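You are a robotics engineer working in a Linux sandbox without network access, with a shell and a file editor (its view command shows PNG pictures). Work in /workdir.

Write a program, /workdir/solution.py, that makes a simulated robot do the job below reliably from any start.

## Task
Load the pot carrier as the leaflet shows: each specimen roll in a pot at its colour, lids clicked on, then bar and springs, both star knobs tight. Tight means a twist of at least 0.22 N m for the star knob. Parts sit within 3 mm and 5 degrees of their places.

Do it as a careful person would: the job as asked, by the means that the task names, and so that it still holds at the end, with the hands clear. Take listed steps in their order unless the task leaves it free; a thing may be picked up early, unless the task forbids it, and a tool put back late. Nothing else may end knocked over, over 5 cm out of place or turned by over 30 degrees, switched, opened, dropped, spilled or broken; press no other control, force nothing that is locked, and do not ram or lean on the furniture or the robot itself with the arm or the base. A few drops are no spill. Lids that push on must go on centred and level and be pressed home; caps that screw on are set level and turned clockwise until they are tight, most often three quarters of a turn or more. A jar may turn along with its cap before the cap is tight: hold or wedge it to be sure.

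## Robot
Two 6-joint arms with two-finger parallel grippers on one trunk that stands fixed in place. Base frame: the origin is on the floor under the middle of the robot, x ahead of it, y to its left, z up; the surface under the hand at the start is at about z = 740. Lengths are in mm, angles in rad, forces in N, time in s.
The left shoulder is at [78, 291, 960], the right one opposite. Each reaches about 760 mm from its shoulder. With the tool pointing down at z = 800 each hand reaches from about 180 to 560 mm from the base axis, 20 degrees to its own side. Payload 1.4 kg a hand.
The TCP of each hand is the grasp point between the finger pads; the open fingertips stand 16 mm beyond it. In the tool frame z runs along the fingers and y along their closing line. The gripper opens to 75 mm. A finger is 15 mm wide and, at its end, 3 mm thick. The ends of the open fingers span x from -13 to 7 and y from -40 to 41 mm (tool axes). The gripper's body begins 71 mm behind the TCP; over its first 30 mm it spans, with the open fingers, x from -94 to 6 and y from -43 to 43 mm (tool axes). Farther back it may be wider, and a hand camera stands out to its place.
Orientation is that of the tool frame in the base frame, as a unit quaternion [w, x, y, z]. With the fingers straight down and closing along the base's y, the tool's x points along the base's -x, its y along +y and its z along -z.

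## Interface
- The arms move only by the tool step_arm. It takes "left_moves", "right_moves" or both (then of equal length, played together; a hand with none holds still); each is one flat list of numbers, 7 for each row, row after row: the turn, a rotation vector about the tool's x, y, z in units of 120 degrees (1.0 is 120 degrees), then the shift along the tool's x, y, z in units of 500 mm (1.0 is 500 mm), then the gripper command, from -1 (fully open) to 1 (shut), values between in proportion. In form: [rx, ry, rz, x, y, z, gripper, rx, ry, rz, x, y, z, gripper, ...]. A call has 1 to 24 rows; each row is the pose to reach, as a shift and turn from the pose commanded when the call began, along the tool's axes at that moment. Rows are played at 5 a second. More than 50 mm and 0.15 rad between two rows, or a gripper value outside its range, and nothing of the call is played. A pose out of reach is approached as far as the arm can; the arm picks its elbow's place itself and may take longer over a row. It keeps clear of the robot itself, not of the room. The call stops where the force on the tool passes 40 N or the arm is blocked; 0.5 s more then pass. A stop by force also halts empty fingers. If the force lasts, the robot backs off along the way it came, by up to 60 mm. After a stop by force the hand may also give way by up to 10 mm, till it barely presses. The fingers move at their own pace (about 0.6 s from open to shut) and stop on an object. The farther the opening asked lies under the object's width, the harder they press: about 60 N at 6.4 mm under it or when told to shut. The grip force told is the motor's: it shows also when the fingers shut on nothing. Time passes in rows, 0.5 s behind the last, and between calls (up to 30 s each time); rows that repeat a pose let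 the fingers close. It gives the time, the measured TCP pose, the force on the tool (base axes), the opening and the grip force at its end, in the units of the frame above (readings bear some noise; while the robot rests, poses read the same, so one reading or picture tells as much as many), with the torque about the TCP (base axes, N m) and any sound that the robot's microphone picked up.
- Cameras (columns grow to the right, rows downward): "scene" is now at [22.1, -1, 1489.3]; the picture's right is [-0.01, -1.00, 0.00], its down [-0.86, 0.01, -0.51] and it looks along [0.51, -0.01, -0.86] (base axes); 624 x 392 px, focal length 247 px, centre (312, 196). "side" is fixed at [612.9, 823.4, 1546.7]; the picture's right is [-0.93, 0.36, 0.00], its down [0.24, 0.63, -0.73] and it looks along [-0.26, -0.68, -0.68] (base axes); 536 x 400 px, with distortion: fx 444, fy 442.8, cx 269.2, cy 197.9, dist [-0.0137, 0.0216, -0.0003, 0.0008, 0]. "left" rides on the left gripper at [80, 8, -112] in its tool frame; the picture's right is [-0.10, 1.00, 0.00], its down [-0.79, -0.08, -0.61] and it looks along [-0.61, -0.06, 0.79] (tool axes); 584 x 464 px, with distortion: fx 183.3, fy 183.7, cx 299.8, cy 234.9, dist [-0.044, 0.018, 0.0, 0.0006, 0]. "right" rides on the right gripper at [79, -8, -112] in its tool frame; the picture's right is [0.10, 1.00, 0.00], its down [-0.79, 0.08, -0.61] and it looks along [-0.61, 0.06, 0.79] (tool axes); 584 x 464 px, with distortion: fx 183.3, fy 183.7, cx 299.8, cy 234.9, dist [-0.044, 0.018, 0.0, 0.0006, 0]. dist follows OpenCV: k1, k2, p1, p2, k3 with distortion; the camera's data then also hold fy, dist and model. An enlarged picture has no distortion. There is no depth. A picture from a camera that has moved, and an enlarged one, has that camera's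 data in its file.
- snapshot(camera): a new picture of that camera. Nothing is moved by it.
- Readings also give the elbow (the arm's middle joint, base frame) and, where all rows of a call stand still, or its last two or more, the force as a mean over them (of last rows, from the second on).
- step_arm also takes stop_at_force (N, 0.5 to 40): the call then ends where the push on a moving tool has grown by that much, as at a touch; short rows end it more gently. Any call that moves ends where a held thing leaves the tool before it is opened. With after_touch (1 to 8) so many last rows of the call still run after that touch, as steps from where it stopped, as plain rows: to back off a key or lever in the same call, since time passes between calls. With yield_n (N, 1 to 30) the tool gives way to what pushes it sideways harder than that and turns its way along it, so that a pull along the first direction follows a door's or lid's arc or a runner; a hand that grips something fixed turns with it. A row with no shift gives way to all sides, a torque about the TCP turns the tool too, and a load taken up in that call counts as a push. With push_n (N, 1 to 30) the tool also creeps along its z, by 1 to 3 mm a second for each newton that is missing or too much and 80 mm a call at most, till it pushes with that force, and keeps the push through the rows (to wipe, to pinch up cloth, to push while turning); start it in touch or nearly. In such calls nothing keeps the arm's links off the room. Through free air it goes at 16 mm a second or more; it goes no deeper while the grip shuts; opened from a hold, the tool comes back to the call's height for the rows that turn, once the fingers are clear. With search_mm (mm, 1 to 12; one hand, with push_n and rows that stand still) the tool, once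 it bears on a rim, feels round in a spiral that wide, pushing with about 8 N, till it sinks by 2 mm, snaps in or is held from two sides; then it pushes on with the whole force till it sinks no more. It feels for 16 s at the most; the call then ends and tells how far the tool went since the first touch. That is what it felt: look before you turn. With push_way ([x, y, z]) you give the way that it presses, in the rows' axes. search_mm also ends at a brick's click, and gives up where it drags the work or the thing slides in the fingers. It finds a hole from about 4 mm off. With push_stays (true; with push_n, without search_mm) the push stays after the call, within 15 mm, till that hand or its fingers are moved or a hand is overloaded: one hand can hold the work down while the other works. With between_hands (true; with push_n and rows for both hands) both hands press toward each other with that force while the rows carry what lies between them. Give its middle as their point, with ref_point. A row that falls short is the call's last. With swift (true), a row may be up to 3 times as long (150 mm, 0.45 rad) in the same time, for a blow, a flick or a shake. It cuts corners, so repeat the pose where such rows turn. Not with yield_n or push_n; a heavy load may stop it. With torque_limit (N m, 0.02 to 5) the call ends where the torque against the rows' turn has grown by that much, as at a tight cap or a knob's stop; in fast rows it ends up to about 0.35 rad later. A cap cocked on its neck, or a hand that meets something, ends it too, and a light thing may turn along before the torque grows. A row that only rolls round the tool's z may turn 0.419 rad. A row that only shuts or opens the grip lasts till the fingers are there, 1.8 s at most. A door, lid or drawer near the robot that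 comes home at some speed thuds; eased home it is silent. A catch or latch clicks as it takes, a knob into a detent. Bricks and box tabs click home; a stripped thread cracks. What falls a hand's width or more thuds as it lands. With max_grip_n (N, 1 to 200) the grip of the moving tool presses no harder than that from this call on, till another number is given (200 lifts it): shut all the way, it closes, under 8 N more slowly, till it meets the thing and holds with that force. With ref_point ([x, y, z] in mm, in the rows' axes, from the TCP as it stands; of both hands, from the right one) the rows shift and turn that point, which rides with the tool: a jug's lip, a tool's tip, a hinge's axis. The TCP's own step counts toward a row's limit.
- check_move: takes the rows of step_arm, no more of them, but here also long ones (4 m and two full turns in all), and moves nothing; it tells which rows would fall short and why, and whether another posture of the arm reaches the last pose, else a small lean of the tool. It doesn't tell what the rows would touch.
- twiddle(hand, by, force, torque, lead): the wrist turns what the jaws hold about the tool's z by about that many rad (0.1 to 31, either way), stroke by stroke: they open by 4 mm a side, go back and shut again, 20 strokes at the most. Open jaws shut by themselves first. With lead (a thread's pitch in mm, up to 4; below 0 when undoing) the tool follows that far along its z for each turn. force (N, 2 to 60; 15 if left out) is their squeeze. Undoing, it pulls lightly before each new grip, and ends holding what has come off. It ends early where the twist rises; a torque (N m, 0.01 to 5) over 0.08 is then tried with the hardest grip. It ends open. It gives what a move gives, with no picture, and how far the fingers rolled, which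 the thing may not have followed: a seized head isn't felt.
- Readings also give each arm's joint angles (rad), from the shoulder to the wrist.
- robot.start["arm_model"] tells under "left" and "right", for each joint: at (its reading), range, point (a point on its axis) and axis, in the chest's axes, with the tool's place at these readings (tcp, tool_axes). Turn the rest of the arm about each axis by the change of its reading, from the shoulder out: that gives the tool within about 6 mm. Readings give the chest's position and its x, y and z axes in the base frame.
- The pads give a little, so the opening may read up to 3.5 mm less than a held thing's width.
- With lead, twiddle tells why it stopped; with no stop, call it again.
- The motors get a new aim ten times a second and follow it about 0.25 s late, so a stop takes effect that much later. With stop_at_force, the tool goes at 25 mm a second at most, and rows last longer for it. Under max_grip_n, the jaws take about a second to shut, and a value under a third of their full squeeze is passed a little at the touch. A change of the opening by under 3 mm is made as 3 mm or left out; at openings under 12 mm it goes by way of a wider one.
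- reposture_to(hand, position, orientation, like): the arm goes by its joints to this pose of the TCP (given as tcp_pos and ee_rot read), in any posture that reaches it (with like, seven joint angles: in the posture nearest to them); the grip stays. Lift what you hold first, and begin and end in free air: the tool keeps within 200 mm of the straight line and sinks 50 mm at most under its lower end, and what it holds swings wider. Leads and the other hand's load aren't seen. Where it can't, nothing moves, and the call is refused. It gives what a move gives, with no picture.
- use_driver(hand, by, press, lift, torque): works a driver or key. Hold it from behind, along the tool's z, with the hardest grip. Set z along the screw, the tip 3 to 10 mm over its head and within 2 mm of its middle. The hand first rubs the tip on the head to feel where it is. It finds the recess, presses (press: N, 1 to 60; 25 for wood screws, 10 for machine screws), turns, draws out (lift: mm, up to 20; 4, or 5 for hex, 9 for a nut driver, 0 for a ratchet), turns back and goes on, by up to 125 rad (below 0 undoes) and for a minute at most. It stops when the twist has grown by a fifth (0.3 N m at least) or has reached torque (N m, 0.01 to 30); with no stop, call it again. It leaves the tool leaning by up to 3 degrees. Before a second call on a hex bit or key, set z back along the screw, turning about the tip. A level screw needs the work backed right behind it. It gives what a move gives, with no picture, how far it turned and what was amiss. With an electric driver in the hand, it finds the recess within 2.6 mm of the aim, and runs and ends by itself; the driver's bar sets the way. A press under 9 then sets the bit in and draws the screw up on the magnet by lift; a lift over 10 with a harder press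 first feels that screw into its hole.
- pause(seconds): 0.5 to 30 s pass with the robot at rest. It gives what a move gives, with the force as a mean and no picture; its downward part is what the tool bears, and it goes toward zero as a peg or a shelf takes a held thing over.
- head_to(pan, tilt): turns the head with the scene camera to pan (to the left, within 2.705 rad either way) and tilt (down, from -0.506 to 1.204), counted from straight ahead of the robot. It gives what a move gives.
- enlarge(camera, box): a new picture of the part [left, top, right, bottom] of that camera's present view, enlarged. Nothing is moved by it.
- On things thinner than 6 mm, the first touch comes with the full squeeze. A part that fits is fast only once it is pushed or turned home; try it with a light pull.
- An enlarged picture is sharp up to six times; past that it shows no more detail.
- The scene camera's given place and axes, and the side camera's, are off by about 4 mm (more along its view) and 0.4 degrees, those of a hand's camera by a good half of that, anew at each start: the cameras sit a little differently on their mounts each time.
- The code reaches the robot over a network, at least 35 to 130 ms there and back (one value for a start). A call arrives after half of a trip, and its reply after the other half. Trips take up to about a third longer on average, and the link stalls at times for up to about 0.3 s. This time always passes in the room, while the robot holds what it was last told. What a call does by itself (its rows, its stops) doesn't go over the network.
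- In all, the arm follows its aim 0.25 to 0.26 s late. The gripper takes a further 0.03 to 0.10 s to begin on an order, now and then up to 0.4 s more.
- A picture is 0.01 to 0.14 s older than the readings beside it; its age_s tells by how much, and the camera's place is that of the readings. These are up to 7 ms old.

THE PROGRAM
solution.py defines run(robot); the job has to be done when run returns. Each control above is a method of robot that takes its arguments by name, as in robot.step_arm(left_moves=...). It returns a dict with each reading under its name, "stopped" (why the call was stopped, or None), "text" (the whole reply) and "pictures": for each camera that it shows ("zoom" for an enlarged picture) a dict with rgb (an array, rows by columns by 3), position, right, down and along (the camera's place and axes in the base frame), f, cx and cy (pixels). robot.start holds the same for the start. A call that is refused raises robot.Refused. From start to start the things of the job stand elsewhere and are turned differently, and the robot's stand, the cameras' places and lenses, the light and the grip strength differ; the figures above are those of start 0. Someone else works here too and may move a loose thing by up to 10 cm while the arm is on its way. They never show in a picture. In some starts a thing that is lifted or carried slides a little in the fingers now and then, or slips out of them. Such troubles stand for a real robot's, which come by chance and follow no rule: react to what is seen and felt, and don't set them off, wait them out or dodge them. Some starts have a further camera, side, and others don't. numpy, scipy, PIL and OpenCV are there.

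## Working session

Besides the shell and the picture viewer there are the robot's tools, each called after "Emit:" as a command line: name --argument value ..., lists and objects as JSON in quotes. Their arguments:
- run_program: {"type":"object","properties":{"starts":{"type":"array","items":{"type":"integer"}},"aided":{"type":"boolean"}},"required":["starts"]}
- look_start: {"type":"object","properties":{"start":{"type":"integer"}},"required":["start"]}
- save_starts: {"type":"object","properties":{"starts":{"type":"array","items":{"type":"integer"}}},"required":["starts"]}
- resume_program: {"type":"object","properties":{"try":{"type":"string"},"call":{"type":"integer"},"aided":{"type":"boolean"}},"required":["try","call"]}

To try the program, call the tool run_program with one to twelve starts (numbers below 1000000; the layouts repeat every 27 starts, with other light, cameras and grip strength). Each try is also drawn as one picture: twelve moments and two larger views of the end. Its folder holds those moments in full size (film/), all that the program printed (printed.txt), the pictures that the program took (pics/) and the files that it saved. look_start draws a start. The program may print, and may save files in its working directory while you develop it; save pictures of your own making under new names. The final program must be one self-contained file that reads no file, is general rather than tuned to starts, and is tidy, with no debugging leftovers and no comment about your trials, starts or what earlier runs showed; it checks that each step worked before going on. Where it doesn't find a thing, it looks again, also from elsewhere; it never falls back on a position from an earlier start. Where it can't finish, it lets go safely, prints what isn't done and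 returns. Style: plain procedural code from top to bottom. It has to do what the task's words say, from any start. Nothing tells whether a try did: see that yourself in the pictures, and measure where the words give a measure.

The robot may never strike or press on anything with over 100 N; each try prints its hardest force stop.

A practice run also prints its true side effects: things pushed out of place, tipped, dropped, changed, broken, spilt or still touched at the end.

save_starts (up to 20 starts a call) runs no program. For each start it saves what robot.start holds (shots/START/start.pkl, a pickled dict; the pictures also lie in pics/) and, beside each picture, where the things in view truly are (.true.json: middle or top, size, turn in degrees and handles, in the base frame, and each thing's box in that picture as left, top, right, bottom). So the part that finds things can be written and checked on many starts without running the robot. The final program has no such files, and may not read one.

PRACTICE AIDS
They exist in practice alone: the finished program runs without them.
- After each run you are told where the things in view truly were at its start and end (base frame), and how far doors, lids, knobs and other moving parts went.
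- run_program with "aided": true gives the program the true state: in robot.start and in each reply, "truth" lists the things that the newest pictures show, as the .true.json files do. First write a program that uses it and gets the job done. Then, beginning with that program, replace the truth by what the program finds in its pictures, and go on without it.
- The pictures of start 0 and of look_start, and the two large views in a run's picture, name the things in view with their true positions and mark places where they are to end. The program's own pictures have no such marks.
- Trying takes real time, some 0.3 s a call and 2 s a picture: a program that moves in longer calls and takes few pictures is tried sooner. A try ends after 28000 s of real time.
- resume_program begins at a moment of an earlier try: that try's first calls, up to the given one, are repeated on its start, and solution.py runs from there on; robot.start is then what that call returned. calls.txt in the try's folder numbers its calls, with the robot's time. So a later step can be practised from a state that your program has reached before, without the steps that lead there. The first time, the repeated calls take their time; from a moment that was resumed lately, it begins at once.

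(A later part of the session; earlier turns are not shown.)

```bash
cd /workdir && cat src/i_job.py
```

```text
# ----------------------------------------------------------------------------
# The job, step by step as on the leaflet; x tells the place along the carrier
# ----------------------------------------------------------------------------

ROLL_RELEASE = 38.0  # height of a roll over the pot's foot when the fingers are near the rim
MOST_TURNS = 12
TRIES_PER_STEP = 8

loaded = {}  # the part at each (kind, x)
fastened = set()  # the places of lids that have clicked and of knobs that are tight


def easiest(names):
    """Of several like parts, the one that is easiest to take; one that has fallen over comes last."""
    return min(names, key=lambda name: cheapest(grips_at(relief(name), things[name]["kind"], where(name), 12))
               + len(failed_holds.get(name, [])) + 50 * (tilt_of(name) > 18))


def fetch(names, goal, rise):
    """Take one of these round parts in a way that suits its goal, moving it first if need be; returns hand and part."""
    name = easiest(names)
    kind = things[name]["kind"]
    for _ in range(6):
        price, hand, grip, stop = plan_carry(name, goal, rise)
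        if DEBUG: log('fetch', name, middle_of(name), round(tilt_of(name)), round(price, 2), hand, grip and np.degrees([wrap(grip[0] - bearing(hand, where(name)[:3, 3])), grip[1]]).round(), stop is not None and (stop[:3, 3], stop[:3, 2]))
        dragging = kind == "lid" and price > 3.5 and lies_flat(name) and plan_drag(name, price - 1 - 8 * (tilt_of(name) > 90))
        require(dragging or np.isfinite(price), f"the {name} is out of reach")
        failed_holds.setdefault(name, []).append(dragging[1] if dragging else grip_pose(kind, where(name), *grip))
        if dragging:
            drag(name, *dragging)
        else:
            pick(hand, name, lambda: grip_pose(kind, where(name), *grip))
            if stop is None:
                return hand, name
            set_down(hand, name, stop)
        failed_holds[name].pop()
    raise RuntimeError(f"the {name} cannot be brought to its place")


def seat(parent, point, yaw):
    """An upright pose at a point of another part."""
    return pose(turn(2, yaw), apply(where(parent), point))


def confirm(hand, name, place):
    """Count a part as loaded once a camera shows it in its place; one that sits askew there is loose again."""
    found = shows(look_at(hand, name))
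    if not found:
        park(hand)
        found = shows(look_from_head([middle_of(name)], 190 if name == "bar" else 80)[1][name])
    if DEBUG: log('placed', name, found, value(name)[:3], np.degrees(value(name)[3:]), link['reply']['time_s'])
    if not found:
        put(name, None, shift(z=6) @ where(name), [4, 4, 8, 0.1, 0.1, 0.03])
    require(found, f"the {name} is not in its place")
    loaded[place] = name


def put_in(names, parent, point, rim, push=1.5):
    """Fetch a round part and lower it past a rim to a point of another; returns the hand, the part and its yaw."""
    hand, name = fetch(names, apply(where(parent), point), rim + 4)
    yaws, prices = yaw_prices(hand, name, apply(where(parent), point), rim + 4)
    insert(hand, name, lambda: seat(parent, point, yaws[prices.argmin()]), rim, push)
    return hand, name, yaws[prices.argmin()]


def load_pot(x):
    point = [x, 0, PLATE_TOP]
    hand, name, yaw = put_in(loose("pot"), "carrier", point, RING_TOP - PLATE_TOP)
    let_go(hand, name, "carrier", seat("carrier", point, yaw), ON_TABLE * 0.6)
    confirm(hand, name, ("pot", x))


def load_roll(x):
    """Lower the roll of the label's colour into a pot until the fingers are at its rim, let it settle, and look into the pot."""
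    pot, colour = loaded["pot", x], things["carrier"]["colours"][RING_X.index(x)]
    hand, name, yaw = put_in([colour + " roll"], pot, [0, 0, ROLL_RELEASE], SIZE["pot"][1] - ROLL_RELEASE, push=0)
    let_go(hand, name, pot, seat(pot, [0, 0, ROLL_SEAT], yaw), ON_TABLE * 2)
    things[name]["shapes"] = []
    park(hand)
    view = look_from_head([apply(where(pot), [0, 0, 70])], 110)[0]
    mouth = apply(where(pot), np.vstack([circle(radius, SIZE["pot"][1]) for radius in (3, 7, 11)]))
    strength, seen = colour_at(view, to_pixels(view, apply(inverse(camera_frame(view)[0]), mouth)))
    if DEBUG: log('placed', name, seen, round(float(strength), 2), link['reply']['time_s'])
    if seen != colour or strength < 0.03:
        lose(name)
    require(name in things, f"the {name} is not in its pot")
    loaded["roll", x] = name


def load_lid(x):
    pot, point = loaded["pot", x], [0, 0, LID_SEAT + 2]
    snaps = link["snaps"]
    hand, name, yaw = put_in(loose("lid"), pot, point, SIZE["pot"][1] - point[2])
    clicked = holds(hand, name) and press_home(hand, snaps)
    let_go(hand, name, pot, seat(pot, [0, 0, LID_SEAT], yaw), [0.5, 0.5, 2, 0.02, 0.02, 0])
    things[pot]["shapes"] = things[pot]["shapes"][-1:]
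    if clicked:
        loaded["lid", x] = name
        fastened.add(("lid", x))
    else:
        confirm(hand, name, ("lid", x))
    if DEBUG: clicked and log('placed', name, 'clicked', link['reply']['time_s'])


def press_lid(x):
    """Press a lid that lies on its pot with the shut fingertips, in the posture that spares the wrist most."""
    name = loaded["lid", x]
    options = touch_options(relief(name), apply(where(name), [0, 0, SIZE["lid"][1]]))
    require(options, f"the {name} is out of reach")
    _, hand, tool = min(options, key=lambda option: option[0] + 20 * np.abs(levers(option[1], joints_for(*option[1:]))[3:5, 2]).max())
    snaps = link["snaps"]
    touch(hand, name, tool)
    if press_home(hand, snaps):
        fastened.add(("lid", x))
    lift_off(hand)
    require(("lid", x) in fastened, f"the {name} does not click")


def load_bar(x):
    hand, flip, lean, cant = plan_bar()
    pick(hand, "bar", lambda: bar_grip(flip, lean))
    insert(hand, "bar", lambda: over_posts(BAR_SEAT, cant, flip), POST_TOP - BAR_SEAT)
    let_go(hand, "bar", "carrier", over_posts(BAR_SEAT, 0, 0), [0.6, 0.6, 1, 0.01, 0.003, 0.003])
    confirm(hand, "bar", ("bar", x))


def load_spring(x):
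    point = [x, 0, SPRING_SEAT]
    hand, name, yaw = put_in(loose("spring"), "carrier", point, POST_TOP - SPRING_SEAT)
    let_go(hand, name, "carrier", seat("carrier", point, yaw), [1, 1, 1, 0, 0, 0])
    confirm(hand, name, ("spring", x))


def load_knob(x):
    """Set a knob on its post and start it on the thread."""
    point, rim = [x, 0, THREAD_START], POST_TOP - THREAD_START
    hand, name = fetch(loose("knob"), apply(where("carrier"), point), rim + 4)
    yaws, prices = yaw_prices(hand, name, apply(where("carrier"), point), rim + 4)
    last, first = yaws[easy_run(prices, prices.min() + 1.2)[0]], yaws[easy_run(prices, prices.min() + 0.3)[1]]
    insert(hand, name, lambda: seat("carrier", point, first), rim)
    if holds(hand, name):
        turn_clockwise(hand, lambda yaw: carrying(hand, name, seat("carrier", point, yaw)), first, last)
    let_go(hand, name, "carrier", seat("carrier", point, 0), [0.4, 0.4, 2, 0, 0, 0])
    confirm(hand, name, ("knob", x))


def tighten_knob(x):
    """Turn a knob down stroke by stroke, until it resists and has come down on its spring."""
    name = loaded["knob", x]
    hand, lean, last, first = plan_strokes(name)
    tool_at = lambda yaw: pinch(where(name)[:3, 3] + GRIP["knob"][0] * UP, yaw, lean)
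    come_over(hand, name, lambda: tool_at(first) @ shift(z=-BACK_OFF), GRIP["knob"][1])
    tight = False
    for _ in range(int(MOST_TURNS * 2 * np.pi / max(first - last, 0.5))):
        settle(hand, tool_at(first), 1.0)
        set_grip(hand, 0, max_grip_n=GRIP["knob"][2])
        require(holds(hand, name), f"the fingers missed the {name}")
        tight = turn_clockwise(hand, tool_at, first, last)
        if DEBUG: tight and overtighten(hand, tool_at, last, x)
        open_hand(hand, GRIP["knob"][1])
        if tight:
            break
        follow(hand, [tool_at(yaw) for yaw in np.linspace(last, first, int((first - last) / 0.12) + 2)])
        loosen(name, [0.1, 0.1, 0.6, 0, 0, 0])
        look_at(hand, name)
        if DEBUG: log('   knob height', round(where(name)[2, 3] - TABLE, 2))
    slide(hand, where(hand) @ shift(z=-BACK_OFF))
    loosen(name, [0.1, 0.1, 0.6, 0, 0, 0])
    look_at(hand, name)
    if DEBUG: log('tightened', name, tight, round(where(name)[2, 3] - TABLE, 2), link['reply']['time_s'])
    require(tight and where(name)[2, 3] - TABLE < KNOB_SEAT + 2.5, f"the {name} does not come down tight")
    fastened.add(("knob", x))


def steps_left():
    """What remains to be done, in order: the function for each step, its place and what it is about."""
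    steps = []
    for kind, places, load, fasten in (("pot", RING_X[::-1], load_pot, None), ("roll", RING_X, load_roll, None),
                                       ("lid", RING_X, load_lid, press_lid), ("bar", [0], load_bar, None),
                                       ("spring", POST_X, load_spring, None), ("knob", POST_X, load_knob, tighten_knob)):
        for number, x in enumerate(places, 1):
            if (kind, x) not in loaded:
                steps.append((load, x, f"{kind} {number} of {len(places)} is not loaded"))
            if fasten and (kind, x) not in fastened:
                steps.append((fasten, x, f"{kind} {number} of {len(places)} is not fastened"))
    return steps


def free_hands():
    """Put back what a hand still carries, note what it has lost, and let go of anything else."""
    for hand in SIDE:
        for name in [name for name in PARTS if name in things and things[name]["parent"] == hand]:
            if holds(hand, name):
                lift_off(hand)
                set_down(hand, name, things[name]["home"])
            else:
                arms[hand]["load"] = 0.0
                lose(name)
        if arms[hand]["asked"] == 0 and arms[hand]["opening"] > 5:
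            open_hand(hand, min(arms[hand]["opening"] + 14, WIDEST))
            slide(hand, where(hand) @ shift(z=-BACK_OFF))


def report():
    """Look at the carrier a last time, and say what is not done."""
    undone = [step[2] for step in steps_left()]
    if not undone:
        support = look_from_head([apply(where("carrier"), [0, 0, 80])], 200)[1]
        undone = [f"the {name} does not show in its place" for name in loaded.values() if not shows(support[name])]
    if DEBUG: undone = undone[:2]
    print("Not done: " + "; ".join(undone) if undone else "The carrier is loaded.")


def run(robot):
    for memory in (room, failed_holds, last_seen, loaded, fastened):
        memory.clear()
    connect(robot)
    if DEBUG: resume(robot)
    mishaps, unsure = [], True
    while steps_left() and mishaps.count(steps_left()[0]) < TRIES_PER_STEP:
        step, x, _ = steps_left()[0]
        try:
            if unsure:
                free_hands()
                survey()
                unsure = False
            step(x)
            if DEBUG: checkpoint(step.__name__ + str(int(x)))
            if DEBUG: STOP_AFTER == step.__name__ + str(int(x)) and mishaps.extend([steps_left()[0]] * 99)
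        except (RuntimeError, robot.Refused) as trouble:
            print("Mishap:", trouble)
            if DEBUG: log('MISHAP', trouble, link['reply']['time_s'], COUNT)
            mishaps.append(steps_left()[0])
            unsure = True
    try:
        free_hands()
        for hand in SIDE:
            park(hand)
    except (RuntimeError, robot.Refused) as trouble:
        print("Could not clear the hands:", trouble)
    report()
```

```bash
cd /workdir && cat src/h_handle.py src/g_survey.py
```

```text
# ----------------------------------------------------------------------------
# Taking a part, setting it down, pressing and turning it
# ----------------------------------------------------------------------------

ASIDE = np.vstack([np.zeros((2, 3)), circle(1.2, 0, count=6)[[0, 3, 1, 4, 2, 5]], circle(2.3, 0, count=8)[[0, 4, 2, 6, 1, 5, 3, 7]]])
SLIDING = np.array([0.3, 0.05, 0.8, 0, 0.015, 0])  # how a part may shift in the fingers
TIGHT = 0.5  # N m as read, which leaves more than the 0.22 asked for after the joints' friction


def look_at(hand, name, *places):
    """Look at a part, and at further places, from a hand; returns how well the part shows where it is believed to be."""
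    radius, height = SIZE[things[name]["kind"]]
    ends = [apply(where(name), [0, 0, z]) for z in (0, height)]
    return look(hand, [*ends, *places], 120 if name == "bar" else radius + 16)[name]


def expect(hand, name):
    """Look at a part, and break off if it has got away; a loose one has to be in sight."""
    support = look_at(hand, name)
    if name in loose() and not (shows(support) and support[0] > 0.2):
        lose(name)
    require(name in things and shows(support), f"the {name} is not where it was")


def check_side(hand, name):
    """Break off if a lid lies the other way up than believed; its hollow side shows a dark wall inside the far rim."""
    view = picture(hand, box_around(picture(hand), [middle_of(name)], 45))
    camera = camera_frame(view)[0]
    top = on_bench(middle_of(name), np.arctan2(*(middle_of(name) - camera[:3, 3])[1::-1])) @ shift(z=middle_of(name)[2] + 8 - TABLE)
    arcs = np.array([circle(radius, 0)[np.arange(-7, 8)] for radius in (19.5, 21, 24, 25)])
    light = 1 - sample_at(channel(view, "dark"), to_pixels(view, apply(inverse(camera) @ top, arcs)))
    ratio = np.median(light[:2].sum(0) / light[2:].sum(0))
    if DEBUG: log('   side', round(ratio, 2))
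    if (ratio < 0.68) != (tilt_of(name) > 90):
        put(name, None, where(name) @ pose(turn(0, np.pi), SIZE["lid"][1] * UP), ON_TABLE)
        raise RuntimeError(f"the {name} lies the other way up")


def come_over(hand, name, tool_for, opening):
    """Bring the hand above a pose and then to it, looking at the part each time."""
    use(hand)
    arms[hand]["asked"] = opening
    lowest = apply(tool_for(), hand_points(hand, opening))[:, 2].min()
    travel(hand, lifted(hand, tool_for(), max(TABLE + 100 - lowest, 25)))
    if name in loose():
        unsettle(name, 2)
    expect(hand, name)
    watch_bench()
    slide(hand, tool_for(), 12)
    expect(hand, name)


def take_hold(hand, name):
    """Note that a part now rides in a hand: midway between the pads, and square to them."""
    tool, kind = where(hand), things[name]["kind"]
    across = tool[:3, 1]
    along = unit(np.cross(across, where(name)[:3, 2]))
    axes = np.array([along, across, np.cross(along, across)]).T
    pads = apply(tool, [0, 0, PAD])
    frame = pose(axes, pads + axes @ (axes.T @ (where(name)[:3, 3] - pads) * [1, 0, 1]))
    if not is_raised(name):
        things[name]["home"] = at_rest(kind, frame)
    put(name, hand, inverse(tool) @ frame, [0.6, 0.7 if kind == "knob" else 0.25, 0.6, 0.006, 0.015, 0.008 * (kind == "bar")])
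    arms[hand]["load"] = GRIP[kind][3]


def holds(hand, name):
    return abs(arms[hand]["opening"] - 2 * SIZE[things[name]["kind"]][0] + 1.5) < 5


def open_hand(hand, opening):
    """Stop bearing and pushing, then open."""
    arms[hand]["load"] = 0.0
    drive(hand, [arms[hand]["goal"]], free=False)
    set_grip(hand, opening)


def let_go(hand, name, parent, frame, sigmas):
    """Open the hand and draw it back, and note where the part is left."""
    open_hand(hand, GRIP[things[name]["kind"]][1])
    put(name, parent, inverse(where(parent)) @ frame, sigmas)
    slide(hand, where(hand) @ shift(z=-BACK_OFF))


def pick(hand, name, tool_for):
    """Take a part off the bench."""
    kind = things[name]["kind"]
    come_over(hand, name, lambda: tool_for() @ shift(z=-BACK_OFF), GRIP[kind][1])
    if kind == "lid" and lies_flat(name):
        check_side(hand, name)
    settle(hand, tool_for() @ shift(z=-(16 if kind == "bar" else BACK_OFF)), 0.7 if kind == "bar" else 2.0)
    slide(hand, tool_for(), free=False)
    require(miss(hand, tool_for()) < 7, f"the fingers did not get round the {name}")
    look_at(hand, name)
    if kind != "bar":
        settle(hand, tool_for(), 1.0)
    set_grip(hand, 0, max_grip_n=GRIP[kind][2])
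    require(holds(hand, name), f"the fingers missed the {name}")
    take_hold(hand, name)
    slide(hand, shift(z=14) @ where(hand), 4)
    require(holds(hand, name), f"the {name} slipped out of the hand")
    if DEBUG: sabotage(hand, name)


def carrying(hand, name, frame):
    """The tool pose that puts the held part at a pose."""
    return frame @ inverse(where(name)) @ where(hand)


def yaw_prices(hand, name, place, rise):
    """Yaws at which a held round part could be stood at a place, and their prices."""
    offsets = np.radians(np.arange(-108, 109, 6))
    yaws = bearing(hand, place) + offsets
    tools = [carrying(hand, name, pose(turn(2, yaw), place)) for yaw in yaws]
    prices = grip_prices(hand, relief(), tools, GRIP[things[name]["kind"]][1], rise) + 0.25 * offsets**2
    if DEBUG: log('   yaw', round(np.degrees(offsets[prices.argmin()])), round(prices.min(), 2))
    require(np.isfinite(prices.min()), f"the {name} cannot be set down as it is held")
    return yaws, prices


def look_at_held(hand, name, place):
    """See how a part lies in the fingers, and the place where it is to go."""
    for spread in (0.5, 4, 8):
        if not holds(hand, name):
            return
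        loosen(name, spread * SLIDING)
        found = shows(look_at(hand, name, place))
        if DEBUG: log('   in hand', spread, found, value(name)[:3], np.degrees(value(name)[3:]))
        if found:
            break
    if name == "bar":
        for x in POST_X:
            look_from_head([apply(where("carrier"), [0.6 * x, -20, 110])], 110)


def line_up(hand, name, frame_for, height):
    """Hold a part at this height over its place, judged by looking at both."""
    for _ in range(3):
        settle(hand, carrying(hand, name, shift(z=height) @ frame_for()))
        look_at_held(hand, name, apply(frame_for(), [0, 0, height]))
        if miss(hand, carrying(hand, name, shift(z=height) @ frame_for())) < 1.5:
            break


def bring_over(hand, name, frame_for, height):
    """Carry a held part to this height over its place."""
    carry(hand, lifted(hand, carrying(hand, name, shift(z=height) @ frame_for()), 12))
    loosen(name, SLIDING)
    look_at_held(hand, name, apply(frame_for(), [0, 0, height]))
    require(holds(hand, name), f"the {name} slipped out of the hand")


def insert(hand, name, frame_for, rim, push=1.5):
    """Bring a held part over its place and lower it past a rim of this height; where it catches, try a little aside."""
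    over = lambda: where(name)[2, 3] - frame_for()[2, 3]
    bring_over(hand, name, frame_for, rim + 4)
    for number, aside in enumerate(ASIDE):
        if number % 4 == 0 or number == 1:
            line_up(hand, name, frame_for, rim + 4)
        tool = shift(*aside) @ carrying(hand, name, frame_for())
        settle(hand, shift(z=rim + 4) @ tool, 0.6)
        if not holds(hand, name):
            return  # it has slipped out right over its place; a look will tell whether it went in
        slide(hand, shift(z=rim - 8) @ tool, 3, free=False)
        if DEBUG: log('   peck', number, rim, (where(name) - frame_for())[:3, 3])
        if over() < rim - 2.5:
            slide(hand, tool, 4, free=False)
            drive(hand, [arms[hand]["goal"]], free=False, push=push)
            if DEBUG: log('   down', (where(name) - frame_for())[:3, 3])
            if over() < min(4.0, rim / 2) or not holds(hand, name):
                return
        slide(hand, shift(z=rim + 4) @ tool, 4, free=False)
    raise RuntimeError(f"the {name} does not go in")


def set_down(hand, name, frame):
    """Put a held part down on the bench in a pose."""
    bring_over(hand, name, lambda: frame, 6)
    settle(hand, carrying(hand, name, shift(z=6) @ frame), 1.5)
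    slide(hand, carrying(hand, name, shift(z=-1) @ frame), 3, free=False)
    drive(hand, [arms[hand]["goal"]], free=False, push=1)
    let_go(hand, name, None, at_rest(things[name]["kind"], where(name)), np.zeros(6))
    unsettle(name, 2)
    expect(hand, name)


def press_home(hand, snaps):
    """Push down harder and harder; returns whether more than this number of snaps have now been heard."""
    push = 0
    while push < 33 and link["snaps"] == snaps:
        push += 3
        if drive(hand, [arms[hand]["goal"]], free=False, push=push)["stopped"]:
            push = 0
            break
        if DEBUG: log('   push', push, link['reply'][hand + '_wrist_force'], (forward(hand, arms[hand]['q']) - forward(hand, arms[hand]['goal']))[:3, 3])
    for lighter in range(push - 8, -8, -8):
        drive(hand, [arms[hand]["goal"]], free=False, push=max(lighter, 0))
    return link["snaps"] > snaps


def touch(hand, name, tool):
    """Put the shut fingertips on a part, at a pose given for where the part is now believed to be."""
    offset = tool[:3, 3] - where(name)[:3, 3]
    tool_for = lambda height: pose(tool[:3, :3], where(name)[:3, 3] + offset + height * UP)
    come_over(hand, name, lambda: tool_for(12), 0)
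    settle(hand, tool_for(5), 1.2)
    slide(hand, tool_for(-1), 3, free=False)
    drive(hand, [arms[hand]["goal"]], free=False, push=2)


def lift_off(hand):
    """Stop pushing and raise the hand a little."""
    drive(hand, [arms[hand]["goal"]], free=False)
    slide(hand, shift(z=25) @ where(hand))


def drag(name, hand, tool, way):
    """Draw a lid over the bench with the fingertips."""
    touch(hand, name, tool)
    start = where(hand)
    slide(hand, shift(*way) @ start, 5, free=False, push=2)
    if DEBUG: log('   dragged', (where(hand) - start)[:3, 3], 'tip', apply(start, [0, 0, 16]) - where(name)[:3, 3])
    put(name, None, shift(*0.95 * (where(hand) - start)[:2, 3]) @ where(name), ON_TABLE * 10)
    lift_off(hand)
    expect(hand, name)
    if DEBUG: log('   lid off by', value(name)[:2])


def turn_clockwise(hand, tool_at, yaw, last):
    """Turn a gripped knob from one yaw to another, in short steps once it resists; returns whether it is tight."""
    step, twists = 0.12, [0, 0]
    while yaw > last and min(twists[-2:]) < TIGHT:
        yaws = np.linspace(yaw, max(yaw - step, last), int(np.ceil(step / 0.125)) + 1)[1:]
        reply = follow(hand, [tool_at(stage) for stage in yaws], free=False, push=1.5)
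        require(not reply["stopped"], "the hand was stopped while turning a knob")
        yaw, twists = yaws[-1], [*twists, reply[hand + "_moment"][2]]
        step = 0.3 if twists[-1] < 0.17 else 0.07 if twists[-1] < TIGHT else 0.01
    if DEBUG: log('   twists', np.array(twists[2:]), arms[hand]['opening'], exerted(hand))
    return min(twists[-2:]) >= TIGHT
# ----------------------------------------------------------------------------
# Getting to know the bench and the arms
# ----------------------------------------------------------------------------

PARK = np.array([2.1, 0.0, 0.1, -0.1, 0.0, 0.0])
PARTS = {"bar": ("bar", ()), **{f"{colour} roll": ("roll", (colour,)) for colour in COLOURS},
         **{f"{kind} {number + 1}": (kind, ()) for kind, count in (("lid", 4), ("pot", 4), ("spring", 2), ("knob", 2))
            for number in range(count)}}

last_seen = {}  # where the parts were that have got away
inspected = []  # the places that a hand has looked at closely in the present survey


def park(hand):
    """Swing an arm out of the way, and out of the head's view."""
    goal, q = PARK * [SIDE[hand], 1, 1, 1, 1, 1], joints_now(hand)
    if np.abs(goal - q).max() < 0.15:
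        return
    if room:
        travel(hand, goal)
    else:
        glide(hand, [lifted(hand, where(hand), max(1010 - where(hand)[2, 3], 0)), np.r_[q[0], goal[1:]], goal])


def go_aloft(hand, place, height, yaw, lean):
    """Bring a hand over a place, or as near to it as it can be at ease."""
    maps, points = relief(), hand_points(hand, WIDEST)
    place = shoulder(hand) + turn(2, bearing(hand, place)) @ [max(distance_from(hand, place), 260), 0, 0]
    options = [lifted(hand, hand_pose([*place[:2], TABLE + height], yaw, lean), rise, back) for back in (0, 60, 120) for rise in (0, 50, 100)]
    options = [q for q in options if q is not None]
    arms[hand]["asked"] = WIDEST
    travel(hand, min(options, key=lambda q: crowding(maps, [tool_pose(hand, q)], points)[0], default=None))


def look_at_fingertips(hand):
    """Learn how a hand's camera sits from a picture of the open fingertips."""
    add_thing("fingertips", "fingertips", np.eye(4))
    put("fingertips", hand, np.eye(4), [0.1, 0.1, 0.1, 0, 0, 0])
    view = picture(hand, box_around(picture(hand), apply(where(hand), block((-15, 5), (-42, 42), (0, 20))), 10))
    view["mask"] = np.zeros(view["size"][::-1], np.uint8)
    fit_view(view, ["fingertips"])
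    if DEBUG: show(view)
    del things["fingertips"]


def calibrate(hand):
    """Learn an arm's errors and its camera's mount from pictures of the bench and of its own fingertips."""
    middle = where("carrier")[:3, 3]
    for swing, share, height, yaw, lean in ((0.3, 0.6, 270, -0.7, 0.15), (0, 0.75, 210, 0, 0.35), (-0.1, 0.8, 200, 0.7, 0.3)):
        direction = bearing(hand, middle) + swing * SIDE[hand]
        place = shoulder(hand) + turn(2, direction) @ [min(share * distance_from(hand, middle), 440), 0, 0]
        go_aloft(hand, place, height, direction + yaw * SIDE[hand], lean)
        look(hand, [apply(where("carrier"), [x, -40, 20]) for x in POST_X], 30)
        look_at_fingertips(hand)
    if DEBUG: log('  calibrated', hand, np.degrees(value((hand, 'offset'))), value((hand, 'mount')), value((hand, 'base'))[:3])
    arms[hand]["calibrated"] = True


def use(hand):
    """Make way for a hand, and calibrate it the first time."""
    park("right" if hand == "left" else "left")
    if "calibrated" not in arms[hand]:
        calibrate(hand)


def scene_views(pan):
    """The head's picture of the bench, and six enlarged parts of it."""
    turn_head(pan)
    whole = picture("scene")
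    return [whole] + [picture("scene", np.tile(whole["size"], 2) * [left, top, left + 0.32, top + 0.32])
                      for left in (0.065, 0.34, 0.615) for top in (0.18, 0.435)]


def hand_views(place, swing):
    """A hand's picture of a place on the bench and an enlarged one, kept with the pose that its camera had."""
    hand = nearer_hand(place)
    yaw = bearing(hand, place) + swing
    use(hand)
    go_aloft(hand, place - turn(2, yaw) @ [70, 0, 0], 180, yaw, 0.25)
    views = [picture(hand)]
    box = box_around(views[0], [[*place[:2], TABLE + 30]], 130)
    views += [] if box is None else [picture(hand, box)]
    for view in views:
        fit_view(view, list(things))
        if DEBUG: show(view)
    for view in views:
        view.update(mask=robot_mask(view), pose=camera_frame(view)[0], camera=None)
    return views


def inspect(looks, place):
    """Add a hand's pictures of a place from two sides to these looks."""
    inspected.append(place)
    if DEBUG: log('  inspect', place)
    looks += [hand_views(place, swing) for swing in (0.8, -0.8)]


def shows(support):
    """Whether a part was found where it is believed to be, or was too much hidden to tell."""
    return support[0] < 0.25 or support[1] > 0.38


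def lose(name):
    """Note that a part has got away."""
    last_seen[name] = middle_of(name)
    del things[name]


def lose_moved(views):
    """Fit the loose parts to new pictures, and lose those that are not where they were."""
    for name in loose():
        unsettle(name, 1.5)
    supports = [fit_view(view, list(things)) for view in views]
    for name in loose():
        shares = np.array([support[name] for support in supports])
        if shares[:, 0].max() > 0.5 and shares.prod(1).sum() < 0.5 * shares[:, 0].sum():
            lose(name)


def watch_bench():
    """See from the head that no loose part has been moved; a part that merely shows badly is doubted only once."""
    support = look_from_head([where(name)[:3, 3] for name in ["carrier", *loose()]], 70)[1]
    moved = [name for name in loose() if support[name][0] > 0.6 and support[name][1] < 0.3 and "doubted" not in things[name]]
    for name in moved:
        things[name]["doubted"] = True
    require(not moved, "something seems to have moved: " + ", ".join(moved))


def missing():
    return [name for name in PARTS if name not in things]


def find_missing(looks, near=True):
    """Search all the pictures of these looks for the missing parts, then map what else stands on the bench."""
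    views = [view for views in looks for view in views]
    for name in missing():
        search(views, name, *PARTS[name], last_seen.get(name) if near else None)
        if DEBUG: (name in last_seen or name not in things or len(looks) > 1) and log('  found', name, name in things and (middle_of(name), round(tilt_of(name))), last_seen.get(name))
    heights = np.full(BENCH.shape[:2], np.nan, np.float32)
    for seen in [*map(map_clutter, looks), room.get("foreign", np.nan)]:
        heights = np.where(np.isnan(heights), seen, heights)
    note_clutter(heights)
    if DEBUG: show_clutter(heights)
    if not missing():
        room["foreign"] = heights
        for name in loose():  # what seems to stand amid foreign things may be a mere likeness
            if clutter_round(middle_of(name)) > 0.25 and all(np.linalg.norm(middle_of(name) - place) > 60 for place in inspected):
                place = middle_of(name)
                del things[name]
                inspect(looks, place)
                return find_missing(looks, near)
    return heights


def hidden_first(heights):
    """Places spread over the bench round the carrier; first those round which least has been seen."""
    places = apply(where("carrier"), block((-390, -195, 0, 195, 390), (-130, 90), [0]))
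    unseen = cv2.blur(np.isnan(heights).astype(np.float32), (65, 65))
    return places[np.argsort(-sample_at(unseen, (places[:, 1::-1] - BENCH[0, 0, ::-1]) / CELL), kind="stable")]


def find_carrier():
    for pan in link["reply"]["head pan, tilt"][0] + np.array([0, 0.6, -0.6, 1.2, -1.2]):
        if "carrier" not in things:
            search(scene_views(np.clip(pan, -2.7, 2.7)), "carrier", "carrier")
    require("carrier" in things, "the carrier is not to be seen")


def survey():
    """Find every part that is not yet known or has got away: from the head, then from the hands, then to the sides."""
    for hand in SIDE:
        park(hand)
    find_carrier()
    ahead = np.arctan2(*where("carrier")[1::-1, 3])
    looks = [scene_views(ahead)]
    inspected.clear()
    lose_moved(looks[0])
    heights = find_missing(looks)
    for hand in SIDE:
        if "calibrated" not in arms[hand] and distance_from(hand, where("carrier")[:3, 3]) < 800:
            use(hand)
    for name, place in list(last_seen.items()):
        if name in things and (tilt_of(name) > 18 or np.linalg.norm((middle_of(name) - place)[:2]) < 8):
            lose(name)  # the head alone cannot be sure of it
        if name not in things:
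            inspect(looks, last_seen[name])
            heights = find_missing(looks)
    if missing() and last_seen:
        heights = find_missing(looks, near=False)
    for place in hidden_first(heights):
        if missing():
            looks.append(hand_views(place, 0))
            find_missing(looks)
    for pan in (ahead + 0.6, ahead - 0.6):
        if missing():
            for hand in SIDE:
                park(hand)
            looks.append(scene_views(pan))
            find_missing(looks)
    require(not missing(), "cannot find: " + ", ".join(missing()))
    last_seen.clear()
```

```bash
cd /workdir && cat src/e_plan.py
```

```text
# ----------------------------------------------------------------------------
# Planning: which hand takes a part how, and by which way it travels
# ----------------------------------------------------------------------------

MARGINS = (2, 4.5, 8, 14)  # clearances (mm) that are told apart
CROWDING = (np.inf, 3.0, 1.0, 0.3, 12.0)  # price of coming nearer than each; the last is for touching clutter
PAD = 10.0  # parts are held this far beyond the TCP
BACK_OFF = 42.0  # the open hand comes and goes by this much along its fingers
GRIP = {  # height of the pads on the part, opening of the hand, squeeze (N), mass (kg)
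    "pot": (62.0, 60.0, 45, 0.16), "roll": (55.0, 46.0, 15, 0.005), "lid": (10.5, 67.0, 30, 0.02),
    "spring": (13.5, 32.0, 15, 0.008), "knob": (18.5, 50.0, 50, 0.015), "bar": (10.0, 40.0, 60, 0.38),
}
OUTWARD, ANY_LEAN = range(0, 80, 5), range(-50, 80, 5)  # degrees by which the fingers may lean away from the robot
FINGERTIP = block((-7, 6), (-3, 3), [16.5])
KEEP_OUT = ((-200, -434, 0), (164, 434, 124))  # the robot keeps its hands this far off its own platform

failed_holds = {}  # per part: the tool poses with which handling it went wrong


def note_clutter(heights):
    """Keep a map of foreign things for each margin; what has not been seen may hide something as high as a pot."""
    fine = cv2.resize(np.nan_to_num(heights, nan=SIZE["pot"][1]).astype(np.uint8), None, fx=CELL, fy=CELL, interpolation=cv2.INTER_NEAREST)
    room["clutter"] = np.array([np.zeros_like(fine)] + [cv2.dilate(fine, np.ones((2 * int(margin) + 5,) * 2, np.uint8))
                                                        for margin in MARGINS[1:]] + [cv2.dilate(fine, np.ones((5, 5), np.uint8))])


def relief(*without):
    """Height maps (1 mm cells) of all that stands on the bench, one for each margin."""
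    maps = room["clutter"].copy()
    solids = [(shift(z=TABLE), KEEP_OUT)]
    solids += [(where(name), solid) for name in things if name not in without and things[name]["parent"] not in SIDE
               for solid in things[name]["solids"]]
    for layer, margin in zip(maps, MARGINS):
        drawn = np.zeros_like(layer)
        for corners in sorted((apply(frame, corners_of(solid, margin)) for frame, solid in solids), key=lambda c: c[:, 2].max()):
            hull = cv2.convexHull((8 * (corners[:, :2] - BENCH[0, 0]))[:, ::-1].round().astype(np.int32))
            cv2.fillConvexPoly(drawn, hull, int(np.clip(round(corners[:, 2].max() - TABLE), 0, 255)), shift=3)
        np.maximum(layer, drawn, out=layer)
    return maps


def skin(low, high, spacing):
    """Points on the faces of a box."""
    points = block(*[np.linspace(a, b, int(np.ceil((b - a) / spacing)) + 1) for a, b in zip(low, high)])
    return points[np.any(np.isclose(points, low) | np.isclose(points, high), 1)]


def hand_points(hand, opening):
    """Points on the fingers, and on the body, wrist and camera of a hand, in its tool frame."""
    finger = []
    for z in (16, 11, 6, 0, -7, -14, -22, -30, -38, -46, -52, -62):
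        low, high, thick = (np.interp(-z, -FINGER[:, 0], FINGER[:, column]) for column in (1, 2, 3))
        ring = skin((low, 0, z - 1), (high, thick, z + 1), 7 if z > -25 else 11)
        finger.append(ring[np.isclose(ring[:, 2], z + 1) & (np.isclose(ring[:, 0], low) | np.isclose(ring[:, 0], high)
                                                            | np.isclose(ring[:, 1], 0) | np.isclose(ring[:, 1], thick))] - UP)
    finger = np.vstack(finger) + [0, opening / 2, 0]
    lens = np.array([89, 9 * SIDE[hand], -127])
    wrist = np.vstack([circle(radius, z, -44, count=14) for radius, z in ((33, -100), (33, -120), (50, -140), (55, -166), (45, -195))])
    stalk = np.vstack([skin(place - 9, place + 9, 18) for place in np.linspace([-5, 0, -135], lens, 6)])
    body = np.vstack([skin((-96, -45, -88), (8, 45, -60), 14), skin(lens - 19, lens + 19, 10), stalk, wrist])
    return np.vstack([finger, finger * [1, -1, 1], body])


def held_points(hand):
    """Points on whatever a hand holds, in its tool frame."""
    points = [np.zeros((0, 3))]
    for name, thing in things.items():
        if thing["parent"] == hand and thing["kind"] in SIZE:
            radius, height = SIZE[thing["kind"]]
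            rings = [(r, z) for r in np.arange(radius, 0, -7) for z in (0, height)] + [(radius, z) for z in np.arange(10, height, 10)]
            surface = (skin(*thing["solids"][0], 7) if thing["kind"] == "bar"
                       else np.vstack([circle(r, z, count=int(r) + 1) for r, z in rings]))
            points.append(apply(inverse(where(hand)) @ where(name), surface))
    return np.vstack(points)


def cells_under(maps, points):
    """Where these points lie in a flattened height map."""
    rows, columns = (np.clip(points[..., axis] - BENCH[0, 0, axis] + 0.5, 0, maps.shape[axis + 1] - 1).astype(np.int32) for axis in (0, 1))
    return rows * maps.shape[2] + columns


def crowding(maps, tools, points):
    """For each tool pose, the price of how near these points on the tool come to other things."""
    tools, price = np.asarray(tools, np.float32), np.zeros(len(tools))
    placed = points.astype(np.float32) @ tools[:, :3, :3].transpose(0, 2, 1) + tools[:, None, :3, 3]
    cells = cells_under(maps, placed)
    for layer, charge in zip(maps, CROWDING):
        hit = np.any(layer.ravel()[cells] > np.minimum(placed[..., 2] - TABLE, 255), 1)
        price[hit] = np.maximum(price[hit], charge)
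    return price


def elbow_room(hand, tools):
    """How much nearer (mm) the hand and its camera may come to the arm's own shoulder in these poses."""
    places = tools[..., :2, :] @ [[0, 89], [0, 0], [0, -127], [1, 1]] - shoulder(hand)[:2, None]
    return np.min(np.linalg.norm(places, axis=-2) - (148, 108))


def strain(hand, tool):
    """Price of a tool pose for the arm: it rises towards the joint stops, the stretched arm and the shoulder."""
    q = joints_for(hand, tool)
    spare = -1 if q is None else joint_room(q - value((hand, "offset")))
    if spare < 0.04 or q[2] < STRAIGHT + 0.16 or elbow_room(hand, tool) < 10:
        return np.inf
    return 4 * max(0.3 - spare, 0) + 4 * max(STRAIGHT + 0.65 - q[2], 0)


def pinch(point, yaw, lean, cant=0.0):
    """The tool pose that has this point between its pads."""
    return hand_pose(point, yaw, lean, cant) @ shift(z=-PAD)


def grip_prices(hand, maps, tools, opening, rise):
    """Price of coming to each of these poses along the fingers and of leaving it upwards (or the reverse)."""
    ways = np.array([[tool, tool @ shift(z=-BACK_OFF / 3), tool @ shift(z=-BACK_OFF / 1.5), tool @ shift(z=-BACK_OFF),
                      shift(z=rise / 2) @ tool, shift(z=rise) @ tool] for tool in tools])
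    price = np.array([strain(hand, way[0]) for way in ways], float)
    for index in np.flatnonzero(np.isfinite(price)):
        price[index] = max(price[index], strain(hand, ways[index, 3]), strain(hand, ways[index, 5]))
    points = hand_points(hand, opening)
    for stage in range(ways.shape[1]):
        alive = np.flatnonzero(np.isfinite(price))
        if len(alive):
            price[alive] += crowding(maps, ways[alive, stage], points) * (0.5 if stage == 0 else 0.15)
    return price


def grip_pose(kind, frame, yaw, lean):
    """The tool pose for holding a round part: the fingers close square to its axis, and their tips stay off the bench."""
    if abs(frame[2, 2]) < 0.95:
        yaw += wrap(2 * (np.arctan2(frame[1, 2], frame[0, 2]) - yaw)) / 2
    tool = pinch(apply(frame, [0, 0, GRIP[kind][0]]), yaw, lean)
    return shift(z=max(TABLE + 2.5 - apply(tool, FINGERTIP)[:, 2].min(), 0)) @ tool


def grips_at(maps, kind, frame, rise, hands=tuple(SIDE), leans=OUTWARD):
    """The ways to hold a round part in a pose: per hand and angle of the part in it, the least price, its yaw and its lean."""
    options, axis = {}, frame[:3, 2]
    for hand in hands:
        ahead = bearing(hand, frame[:3, 3])
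        yaws = ahead + np.radians(np.arange(-108, 109, 12)) if abs(axis[2]) > 0.95 else np.arctan2(axis[1], axis[0]) + np.array([0, np.pi])
        for lean in np.radians(leans):
            prices = grip_prices(hand, maps, [grip_pose(kind, frame, yaw, lean) for yaw in yaws], GRIP[kind][1], rise)
            for yaw, price in zip(yaws, prices + 0.25 * wrap(yaws - ahead) ** 2 + 0.8 * lean**2):
                tilt = np.arctan2(axis @ turn(2, yaw)[:, 0], axis[2]) if axis[2] < 0.95 else 0
                key = hand, 5 * round(np.degrees(wrap(lean + tilt)) / 5)
                if price < options.get(key, (np.inf,))[0]:
                    options[key] = price, yaw, lean
    return options


def mistrust(name, tool):
    """Extra price of a tool pose that is turned much like one that has failed with this part."""
    return 1.5 * sum(np.trace(tool[:3, :3].T @ other[:3, :3]) > 2.975 for other in failed_holds.get(name, []))


def cheapest(options):
    return min(options.values(), default=(np.inf,))[0]


def best_carry(taking, leaving):
    """The cheapest (price, hand, yaw and lean for taking, yaw and the part's tilt for leaving) that suits both ends."""
    both = [(price + leaving[hand, angle][0], hand, (yaw, lean), (leaving[hand, angle][1], angle - np.degrees(leaving[hand, angle][2])))
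            for (hand, angle), (price, yaw, lean) in taking.items() if (hand, angle) in leaving]
    return min(both, default=(np.inf, None, None, None))


def stopovers(maps, kind, hands):
    """A few places among the parts, handy for these hands, with room to set down one more."""
    space = 4 * cv2.distanceTransform((maps[1:].max(0)[::4, ::4] == 0).astype(np.uint8), cv2.DIST_L2, 5)
    places, chosen = apply(where("carrier"), block(range(-390, 391, 30), range(-180, 61, 30), [0])), []
    free = sample_at(space, (places[:, 1::-1] - BENCH[0, 0, ::-1]) / 4)
    awkward = [sum((distance_from(hand, place) - 400) ** 2 for hand in hands) ** 0.5 for place in places] - 3 * np.minimum(free, 70)
    for index in np.argsort(awkward):
        if free[index] > SIZE[kind][0] + 16 and all(np.linalg.norm(places[index] - other) > 55 for other in chosen):
            chosen.append(places[index])
    return chosen[:6]


def plan_carry(name, goal, rise):
    """How to take a round part towards its goal: price, hand, yaw and lean, and a pose to set it down in on the way (or None)."""
    kind, maps, fallen = things[name]["kind"], relief(name), tilt_of(name) > 18
    leans = ANY_LEAN if fallen else OUTWARD
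    taking = {key: (price + mistrust(name, grip_pose(kind, where(name), yaw, lean)), yaw, lean)
              for key, (price, yaw, lean) in grips_at(maps, kind, where(name), 12, leans=leans).items()}
    leaving = {key: (price + 12 * max(lean - 0.65, 0), yaw, lean)  # at a great lean the camera sees little of the goal
               for key, (price, yaw, lean) in grips_at(maps, kind, pose(position=goal), rise).items()}
    plans = [(*best_carry(taking, leaving)[:3], None)]
    if taking and leaving and plans[0][0] > cheapest(taking) + cheapest(leaving) + 3.5:
        hands = {min(taking, key=taking.get)[0], min(leaving, key=leaving.get)[0]}
        for place in stopovers(maps, kind, hands):
            standing = grips_at(maps, kind, resting(kind, place), 12, hands, leans)
            stops = [(standing, best_carry(standing, leaving)[0])]
            for yaw in bearing(min(hands), place) + np.radians(range(0, 360, 90) if fallen else []):
                lying = grips_at(maps, kind, resting(kind, place, yaw, 90), 12, hands, leans)
                stops.append((lying, min(best_carry(lying, leaving)[0], best_carry(lying, standing)[0] + stops[0][1] + 2) + 2))
            for options, onward in stops:
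                price, hand, take, leave = best_carry(taking, options)
                plans.append((price + onward + 2, hand, take, leave and resting(kind, place, *leave)))
    return min(plans, key=lambda plan: plan[0])


def lifted(hand, tool, rise, back=0.0):
    """Joint angles for a tool pose raised, and drawn in towards the shoulder by at least this much, to stay in reach."""
    inward = unit((shoulder(hand) - tool[:3, 3])[:2])
    for distance in np.arange(back, 260, 10):
        moved = shift(*(distance * inward), rise) @ tool
        if np.isfinite(strain(hand, moved)):
            return joints_for(hand, moved)
    return None


def between(first, second, step):
    """Joint angles on the straight way from first to second, about step mm apart at the hand."""
    count = int(np.ceil(np.linalg.norm((second - first) * [520, 480, 400, 280, 250, 200]) / step)) + 1
    return np.linspace(first, second, count + 1)[1:]


def plan_way(hand, start, goal, opening):
    """The corners, in joint angles, of a low way between two poses that keeps the hand and its load clear."""
    maps, points = relief(), np.vstack([hand_points(hand, opening), held_points(hand)])
    ends = [tool_pose(hand, q) for q in (start, goal)]
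    best = np.inf, None
    least = min(end[2, 3] for end in ends)
    if not arms[hand]["load"]:  # an empty hand passes over any part, wherever that may have got to
        least = max(least, TABLE + 95 - min((points @ end[2, :3]).min() for end in ends))
    for swung, back, level in itertools.product((None, 0, 1), (0, 70, 140), np.arange(least, max(least + 1, 1140), 18)):
        corners = [q if level <= end[2, 3] and not back else lifted(hand, end, max(level - end[2, 3], 0), back)
                   for q, end in zip((start, goal), ends)]
        if any(corner is None for corner in corners):
            continue
        swing = [] if swung is None else [np.r_[corners[1 - swung][0], corners[swung][1:]]]  # in the posture of one end
        corners = [start, corners[0], *swing, corners[1], goal]
        price = level / 2000 + back / 500 + 0.25 * len(swing)
        for number in (*range(1, len(corners) - 1), 0):
            if price < best[0]:
                way = np.array([tool_pose(hand, q) for q in between(corners[number], corners[number + 1], 9)])
                from_ends = np.min([np.linalg.norm(way[:, :3, 3] - end[:3, 3], axis=1) for end in ends], 0)
                charge = np.minimum(crowding(maps, way, points), 100) * np.clip(from_ends / 30, 0.02, 1)
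                price += charge.max() * (4 if 0 < number < len(corners) - 2 else 1) + 50 * (elbow_room(hand, way) < 0)
        best = min(best, (price, corners), key=lambda way: way[0])
    return best


def plan_low_way(hand, goal):
    """Tool poses that carry a load round other things rather than over them, so that it has not far to fall; or None."""
    start, maps = where(hand), relief()
    points, ends = np.vstack([hand_points(hand, arms[hand]["opening"]), held_points(hand)]), np.array([start[:2, 3], goal[:2, 3]])
    first, last = (turn(2, -bearing(hand, end[:3, 3])) @ end[:3, :3] for end in (start, goal))
    twist, tools = vector_of(first.T @ last), []
    places = np.vstack([ends, block(*[np.arange(low - 150, high + 150, 10) for low, high in np.sort(ends, 0).T])])
    for place in places:
        distances = np.linalg.norm(place - ends, axis=1) + 1e-6
        tool = pose(turn(2, bearing(hand, place)) @ first @ rotation_of(twist * distances[0] / distances.sum()), [*place, 0])
        placed, layer = apply(tool, points), maps[np.searchsorted((10, 20, 35), distances.min())]
        tools.append(shift(z=TABLE + np.max(np.maximum(layer.ravel()[cells_under(maps, placed)], 14) - placed[:, 2])) @ tool)
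    levels, depth = np.array(tools)[:, 2, 3], (places - where("carrier")[:2, 3]) @ where("carrier")[:2, 1]
    prices = 1 + (levels - levels.min()) / 10 + 8 * (depth < BENCH_FRONT + 15) + [strain(hand, tool) for tool in tools]
    pairs = KDTree(places).query_pairs(23, output_type="ndarray")
    costs = (np.linalg.norm(places[pairs[:, 0]] - places[pairs[:, 1]], axis=1) + 0.1) * prices[pairs].mean(1)
    totals, onward = dijkstra(csr_matrix((costs, pairs.T), shape=(len(places),) * 2), False, 1, True)
    if not np.isfinite(totals[0]):
        return None
    nodes = [0]
    while nodes[-1] != 1:
        nodes.append(onward[nodes[-1]])
    run = np.r_[0, np.cumsum(np.linalg.norm(np.diff(places[nodes], axis=0), axis=1))]
    needed = np.maximum(levels[nodes], np.r_[start[2, 3], np.zeros(len(nodes) - 2), goal[2, 3]])
    eased = np.max(needed - 1.5 * np.maximum(np.abs(run[:, None] - run) - 24, 0), 1)
    corners = [start, *[shift(z=level - levels[node]) @ tools[node] for node, level in zip(nodes, eased)], goal]
    way = [tool for pair in zip(corners, corners[1:]) for tool in poses_between(*pair, 12, 0.08)]
    return [*way, goal] if all(np.isfinite(strain(hand, tool)) for tool in way[1:]) else None


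def touch_options(maps, point, hands=tuple(SIDE), swings=(0,)):
    """Prices, hands and tool poses for putting the shut fingertips on a point from above."""
    options = []
    for hand in hands:
        tools = []
        for swing, tilt, roll in np.radians(block(swings, range(0, 71, 5), range(-135, 136, 45))):
            rotation = turn(2, bearing(hand, point) + swing) @ turn(1, -tilt) @ POINT_DOWN @ turn(2, roll)
            share = np.exp(-2 * (FINGERTIP - FINGERTIP.mean(0)) @ rotation[2])
            tools.append(pose(rotation, point - rotation @ (share @ FINGERTIP / share.sum())))
        prices = grip_prices(hand, maps, [shift(z=3) @ tool for tool in tools], 0, 20)
        options += [(price, hand, tool) for price, tool in zip(prices, tools) if np.isfinite(price)]
    return options


def drag_ways(maps, hand, start):
    """The best few shifts of a lid over the bench, priced by what is in the way and by how easily it is taken at the end."""
    inward, ways = np.r_[unit((shoulder(hand) - start)[:2]), 0], []
    for angle, length in itertools.product(np.radians(range(-120, 121, 20)), (40, 70, 100, 130, 170)):
        way = length * turn(2, angle) @ inward
        price = crowding(maps, [shift(*(start + share * way)) for share in np.linspace(0.2, 1, 9)], circle(SIZE["lid"][0], 1)).max()
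        if np.isfinite(price):
            price += cheapest(grips_at(maps, "lid", on_bench(start + way), 12, [hand], range(10, 41, 5)))
            ways.append((price + 0.3 * abs(angle) + length / 200, way))
    return sorted(ways, key=lambda entry: entry[0])[:5]


def plan_drag(name, limit):
    """How to draw a lid to where it can be taken: the hand, its pose on the lid, and the shift; None if no way is under a price.

    The flat of a finger holds best, and best of all when it is hooked over the lid's trailing edge."""
    maps, start = relief(name), on_bench(middle_of(name))[:3, 3]
    hand, best = nearer_hand(start), (limit, None)
    fingers = hand_points(hand, 0)
    for (way_price, way), (behind, charge) in itertools.product(drag_ways(maps, hand, start), ((35, 0), (18, 1.0), (4, 1.6))):
        point = start - behind * unit(way) + SIZE["lid"][1] * UP
        for price, _, tool in touch_options(maps, point, [hand], range(-60, 61, 15)) if way_price + charge < best[0] else []:
            price += way_price + charge + 2 * abs(tool[2, 0]) + 0.7 * (1 + unit(tool[:2, 2]) @ unit(way[:2])) + mistrust(name, tool)
            if price < best[0]:
                moving = [shift(*(share * way - 3 * UP)) @ tool for share in np.linspace(0, 1, 7)]
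                price += crowding(maps, moving, fingers).max() + strain(hand, moving[-1])
                best = min(best, (price, (hand, tool, way)), key=lambda plan: plan[0])
    if DEBUG: log('   drag plan', round(best[0], 2), best[1] and (best[1][2], 'behind', round((start - apply(best[1][1], [0, 0, 16])) @ unit(best[1][2])), 'tilt', np.degrees(np.arccos(-best[1][1][2, 2])).round(), np.degrees(joints_for(hand, best[1][1])).round()))
    return best[1]


def bar_grip(flip, lean):
    """The tool pose for taking the lying bar; its far finger keeps to the middle of the gap before the carrier."""
    frame = where("bar")
    frame = frame if frame[:3, 0] @ where("carrier")[:3, 0] > 0 else frame @ pose(turn(2, np.pi))
    gap = solid_distance(things["carrier"]["solids"][-1], apply(inverse(where("carrier")), frame[:3, 3])) - SIZE["bar"][0]
    aside = max(GRIP["bar"][1] / 2 - SIZE["bar"][0] - max(gap - 3, 3) / 2, 0)
    return frame @ pinch([0, -aside, GRIP["bar"][0]], flip, lean)


def over_posts(height, cant, flip):
    """A pose of the bar on the posts' line, its top rolled towards the robot."""
    return where("carrier") @ shift(z=height) @ pose(turn(0, cant) @ turn(2, flip))


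def plan_bar():
    """The hand, the way round and the lean by which the bar gets over the posts with the least cant."""
    lying, bare, best = relief("bar"), relief("bar"), (np.inf, None)
    for layer, margin in zip(lying, MARGINS):
        layer[layer <= PLATE_TOP + margin + 1] = 0
    cants = np.radians(np.arange(0, 13))
    for hand, flip, lean in itertools.product(SIDE, (0, np.pi), np.radians(np.arange(-28, 45, 4))):
        grip = pinch(GRIP["bar"][0] * UP, 0, lean)
        taking = grip_prices(hand, lying, [bar_grip(flip, lean)], GRIP["bar"][1], 12)[0]
        leaving = grip_prices(hand, bare, [over_posts(BAR_SEAT, cant, flip) @ grip for cant in cants], GRIP["bar"][1], POST_TOP + 4 - BAR_SEAT)
        price = taking + leaving + 30 * cants + 2 * lean**2
        best = min(best, (price.min(), (hand, flip, lean, cants[price.argmin()])), key=lambda plan: plan[0])
    if DEBUG: log('bar plan', round(best[0], 2), best[1] and (best[1][0], np.degrees(best[1][1:])))
    require(best[1], "the bar is out of reach")
    return best[1]


def easy_run(prices, limit):
    """The first and the last index of the run of prices under a limit that holds the lowest."""
    first = last = prices.argmin()
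    while first > 0 and prices[first - 1] < limit:
        first -= 1
    while last < len(prices) - 1 and prices[last + 1] < limit:
        last += 1
    return first, last


def plan_strokes(name):
    """The hand and the lean that can turn a knob on its post farthest, and the least and the greatest yaw."""
    maps, point, plans = relief(name), where(name)[:3, 3] + GRIP["knob"][0] * UP, []
    for hand, lean in itertools.product(SIDE, np.radians(np.arange(0, 66, 5))):
        yaws = bearing(hand, point) + np.radians(np.arange(-108, 109, 9))
        prices = grip_prices(hand, maps, [pinch(point, yaw, lean) for yaw in yaws], GRIP["knob"][1], 8)
        if np.isfinite(prices.min()):
            first, last = easy_run(prices, max(prices.min() + 0.7, 1.2))
            plans.append((prices.min() + lean - (yaws[last] - yaws[first]), hand, lean, yaws[first], yaws[last]))
    require(plans, f"the {name} is out of reach")
    if DEBUG: log('stroke plan', round(min(plans)[0], 2), min(plans)[1], np.degrees(min(plans)[2:]))
    return min(plans)[1:]
```

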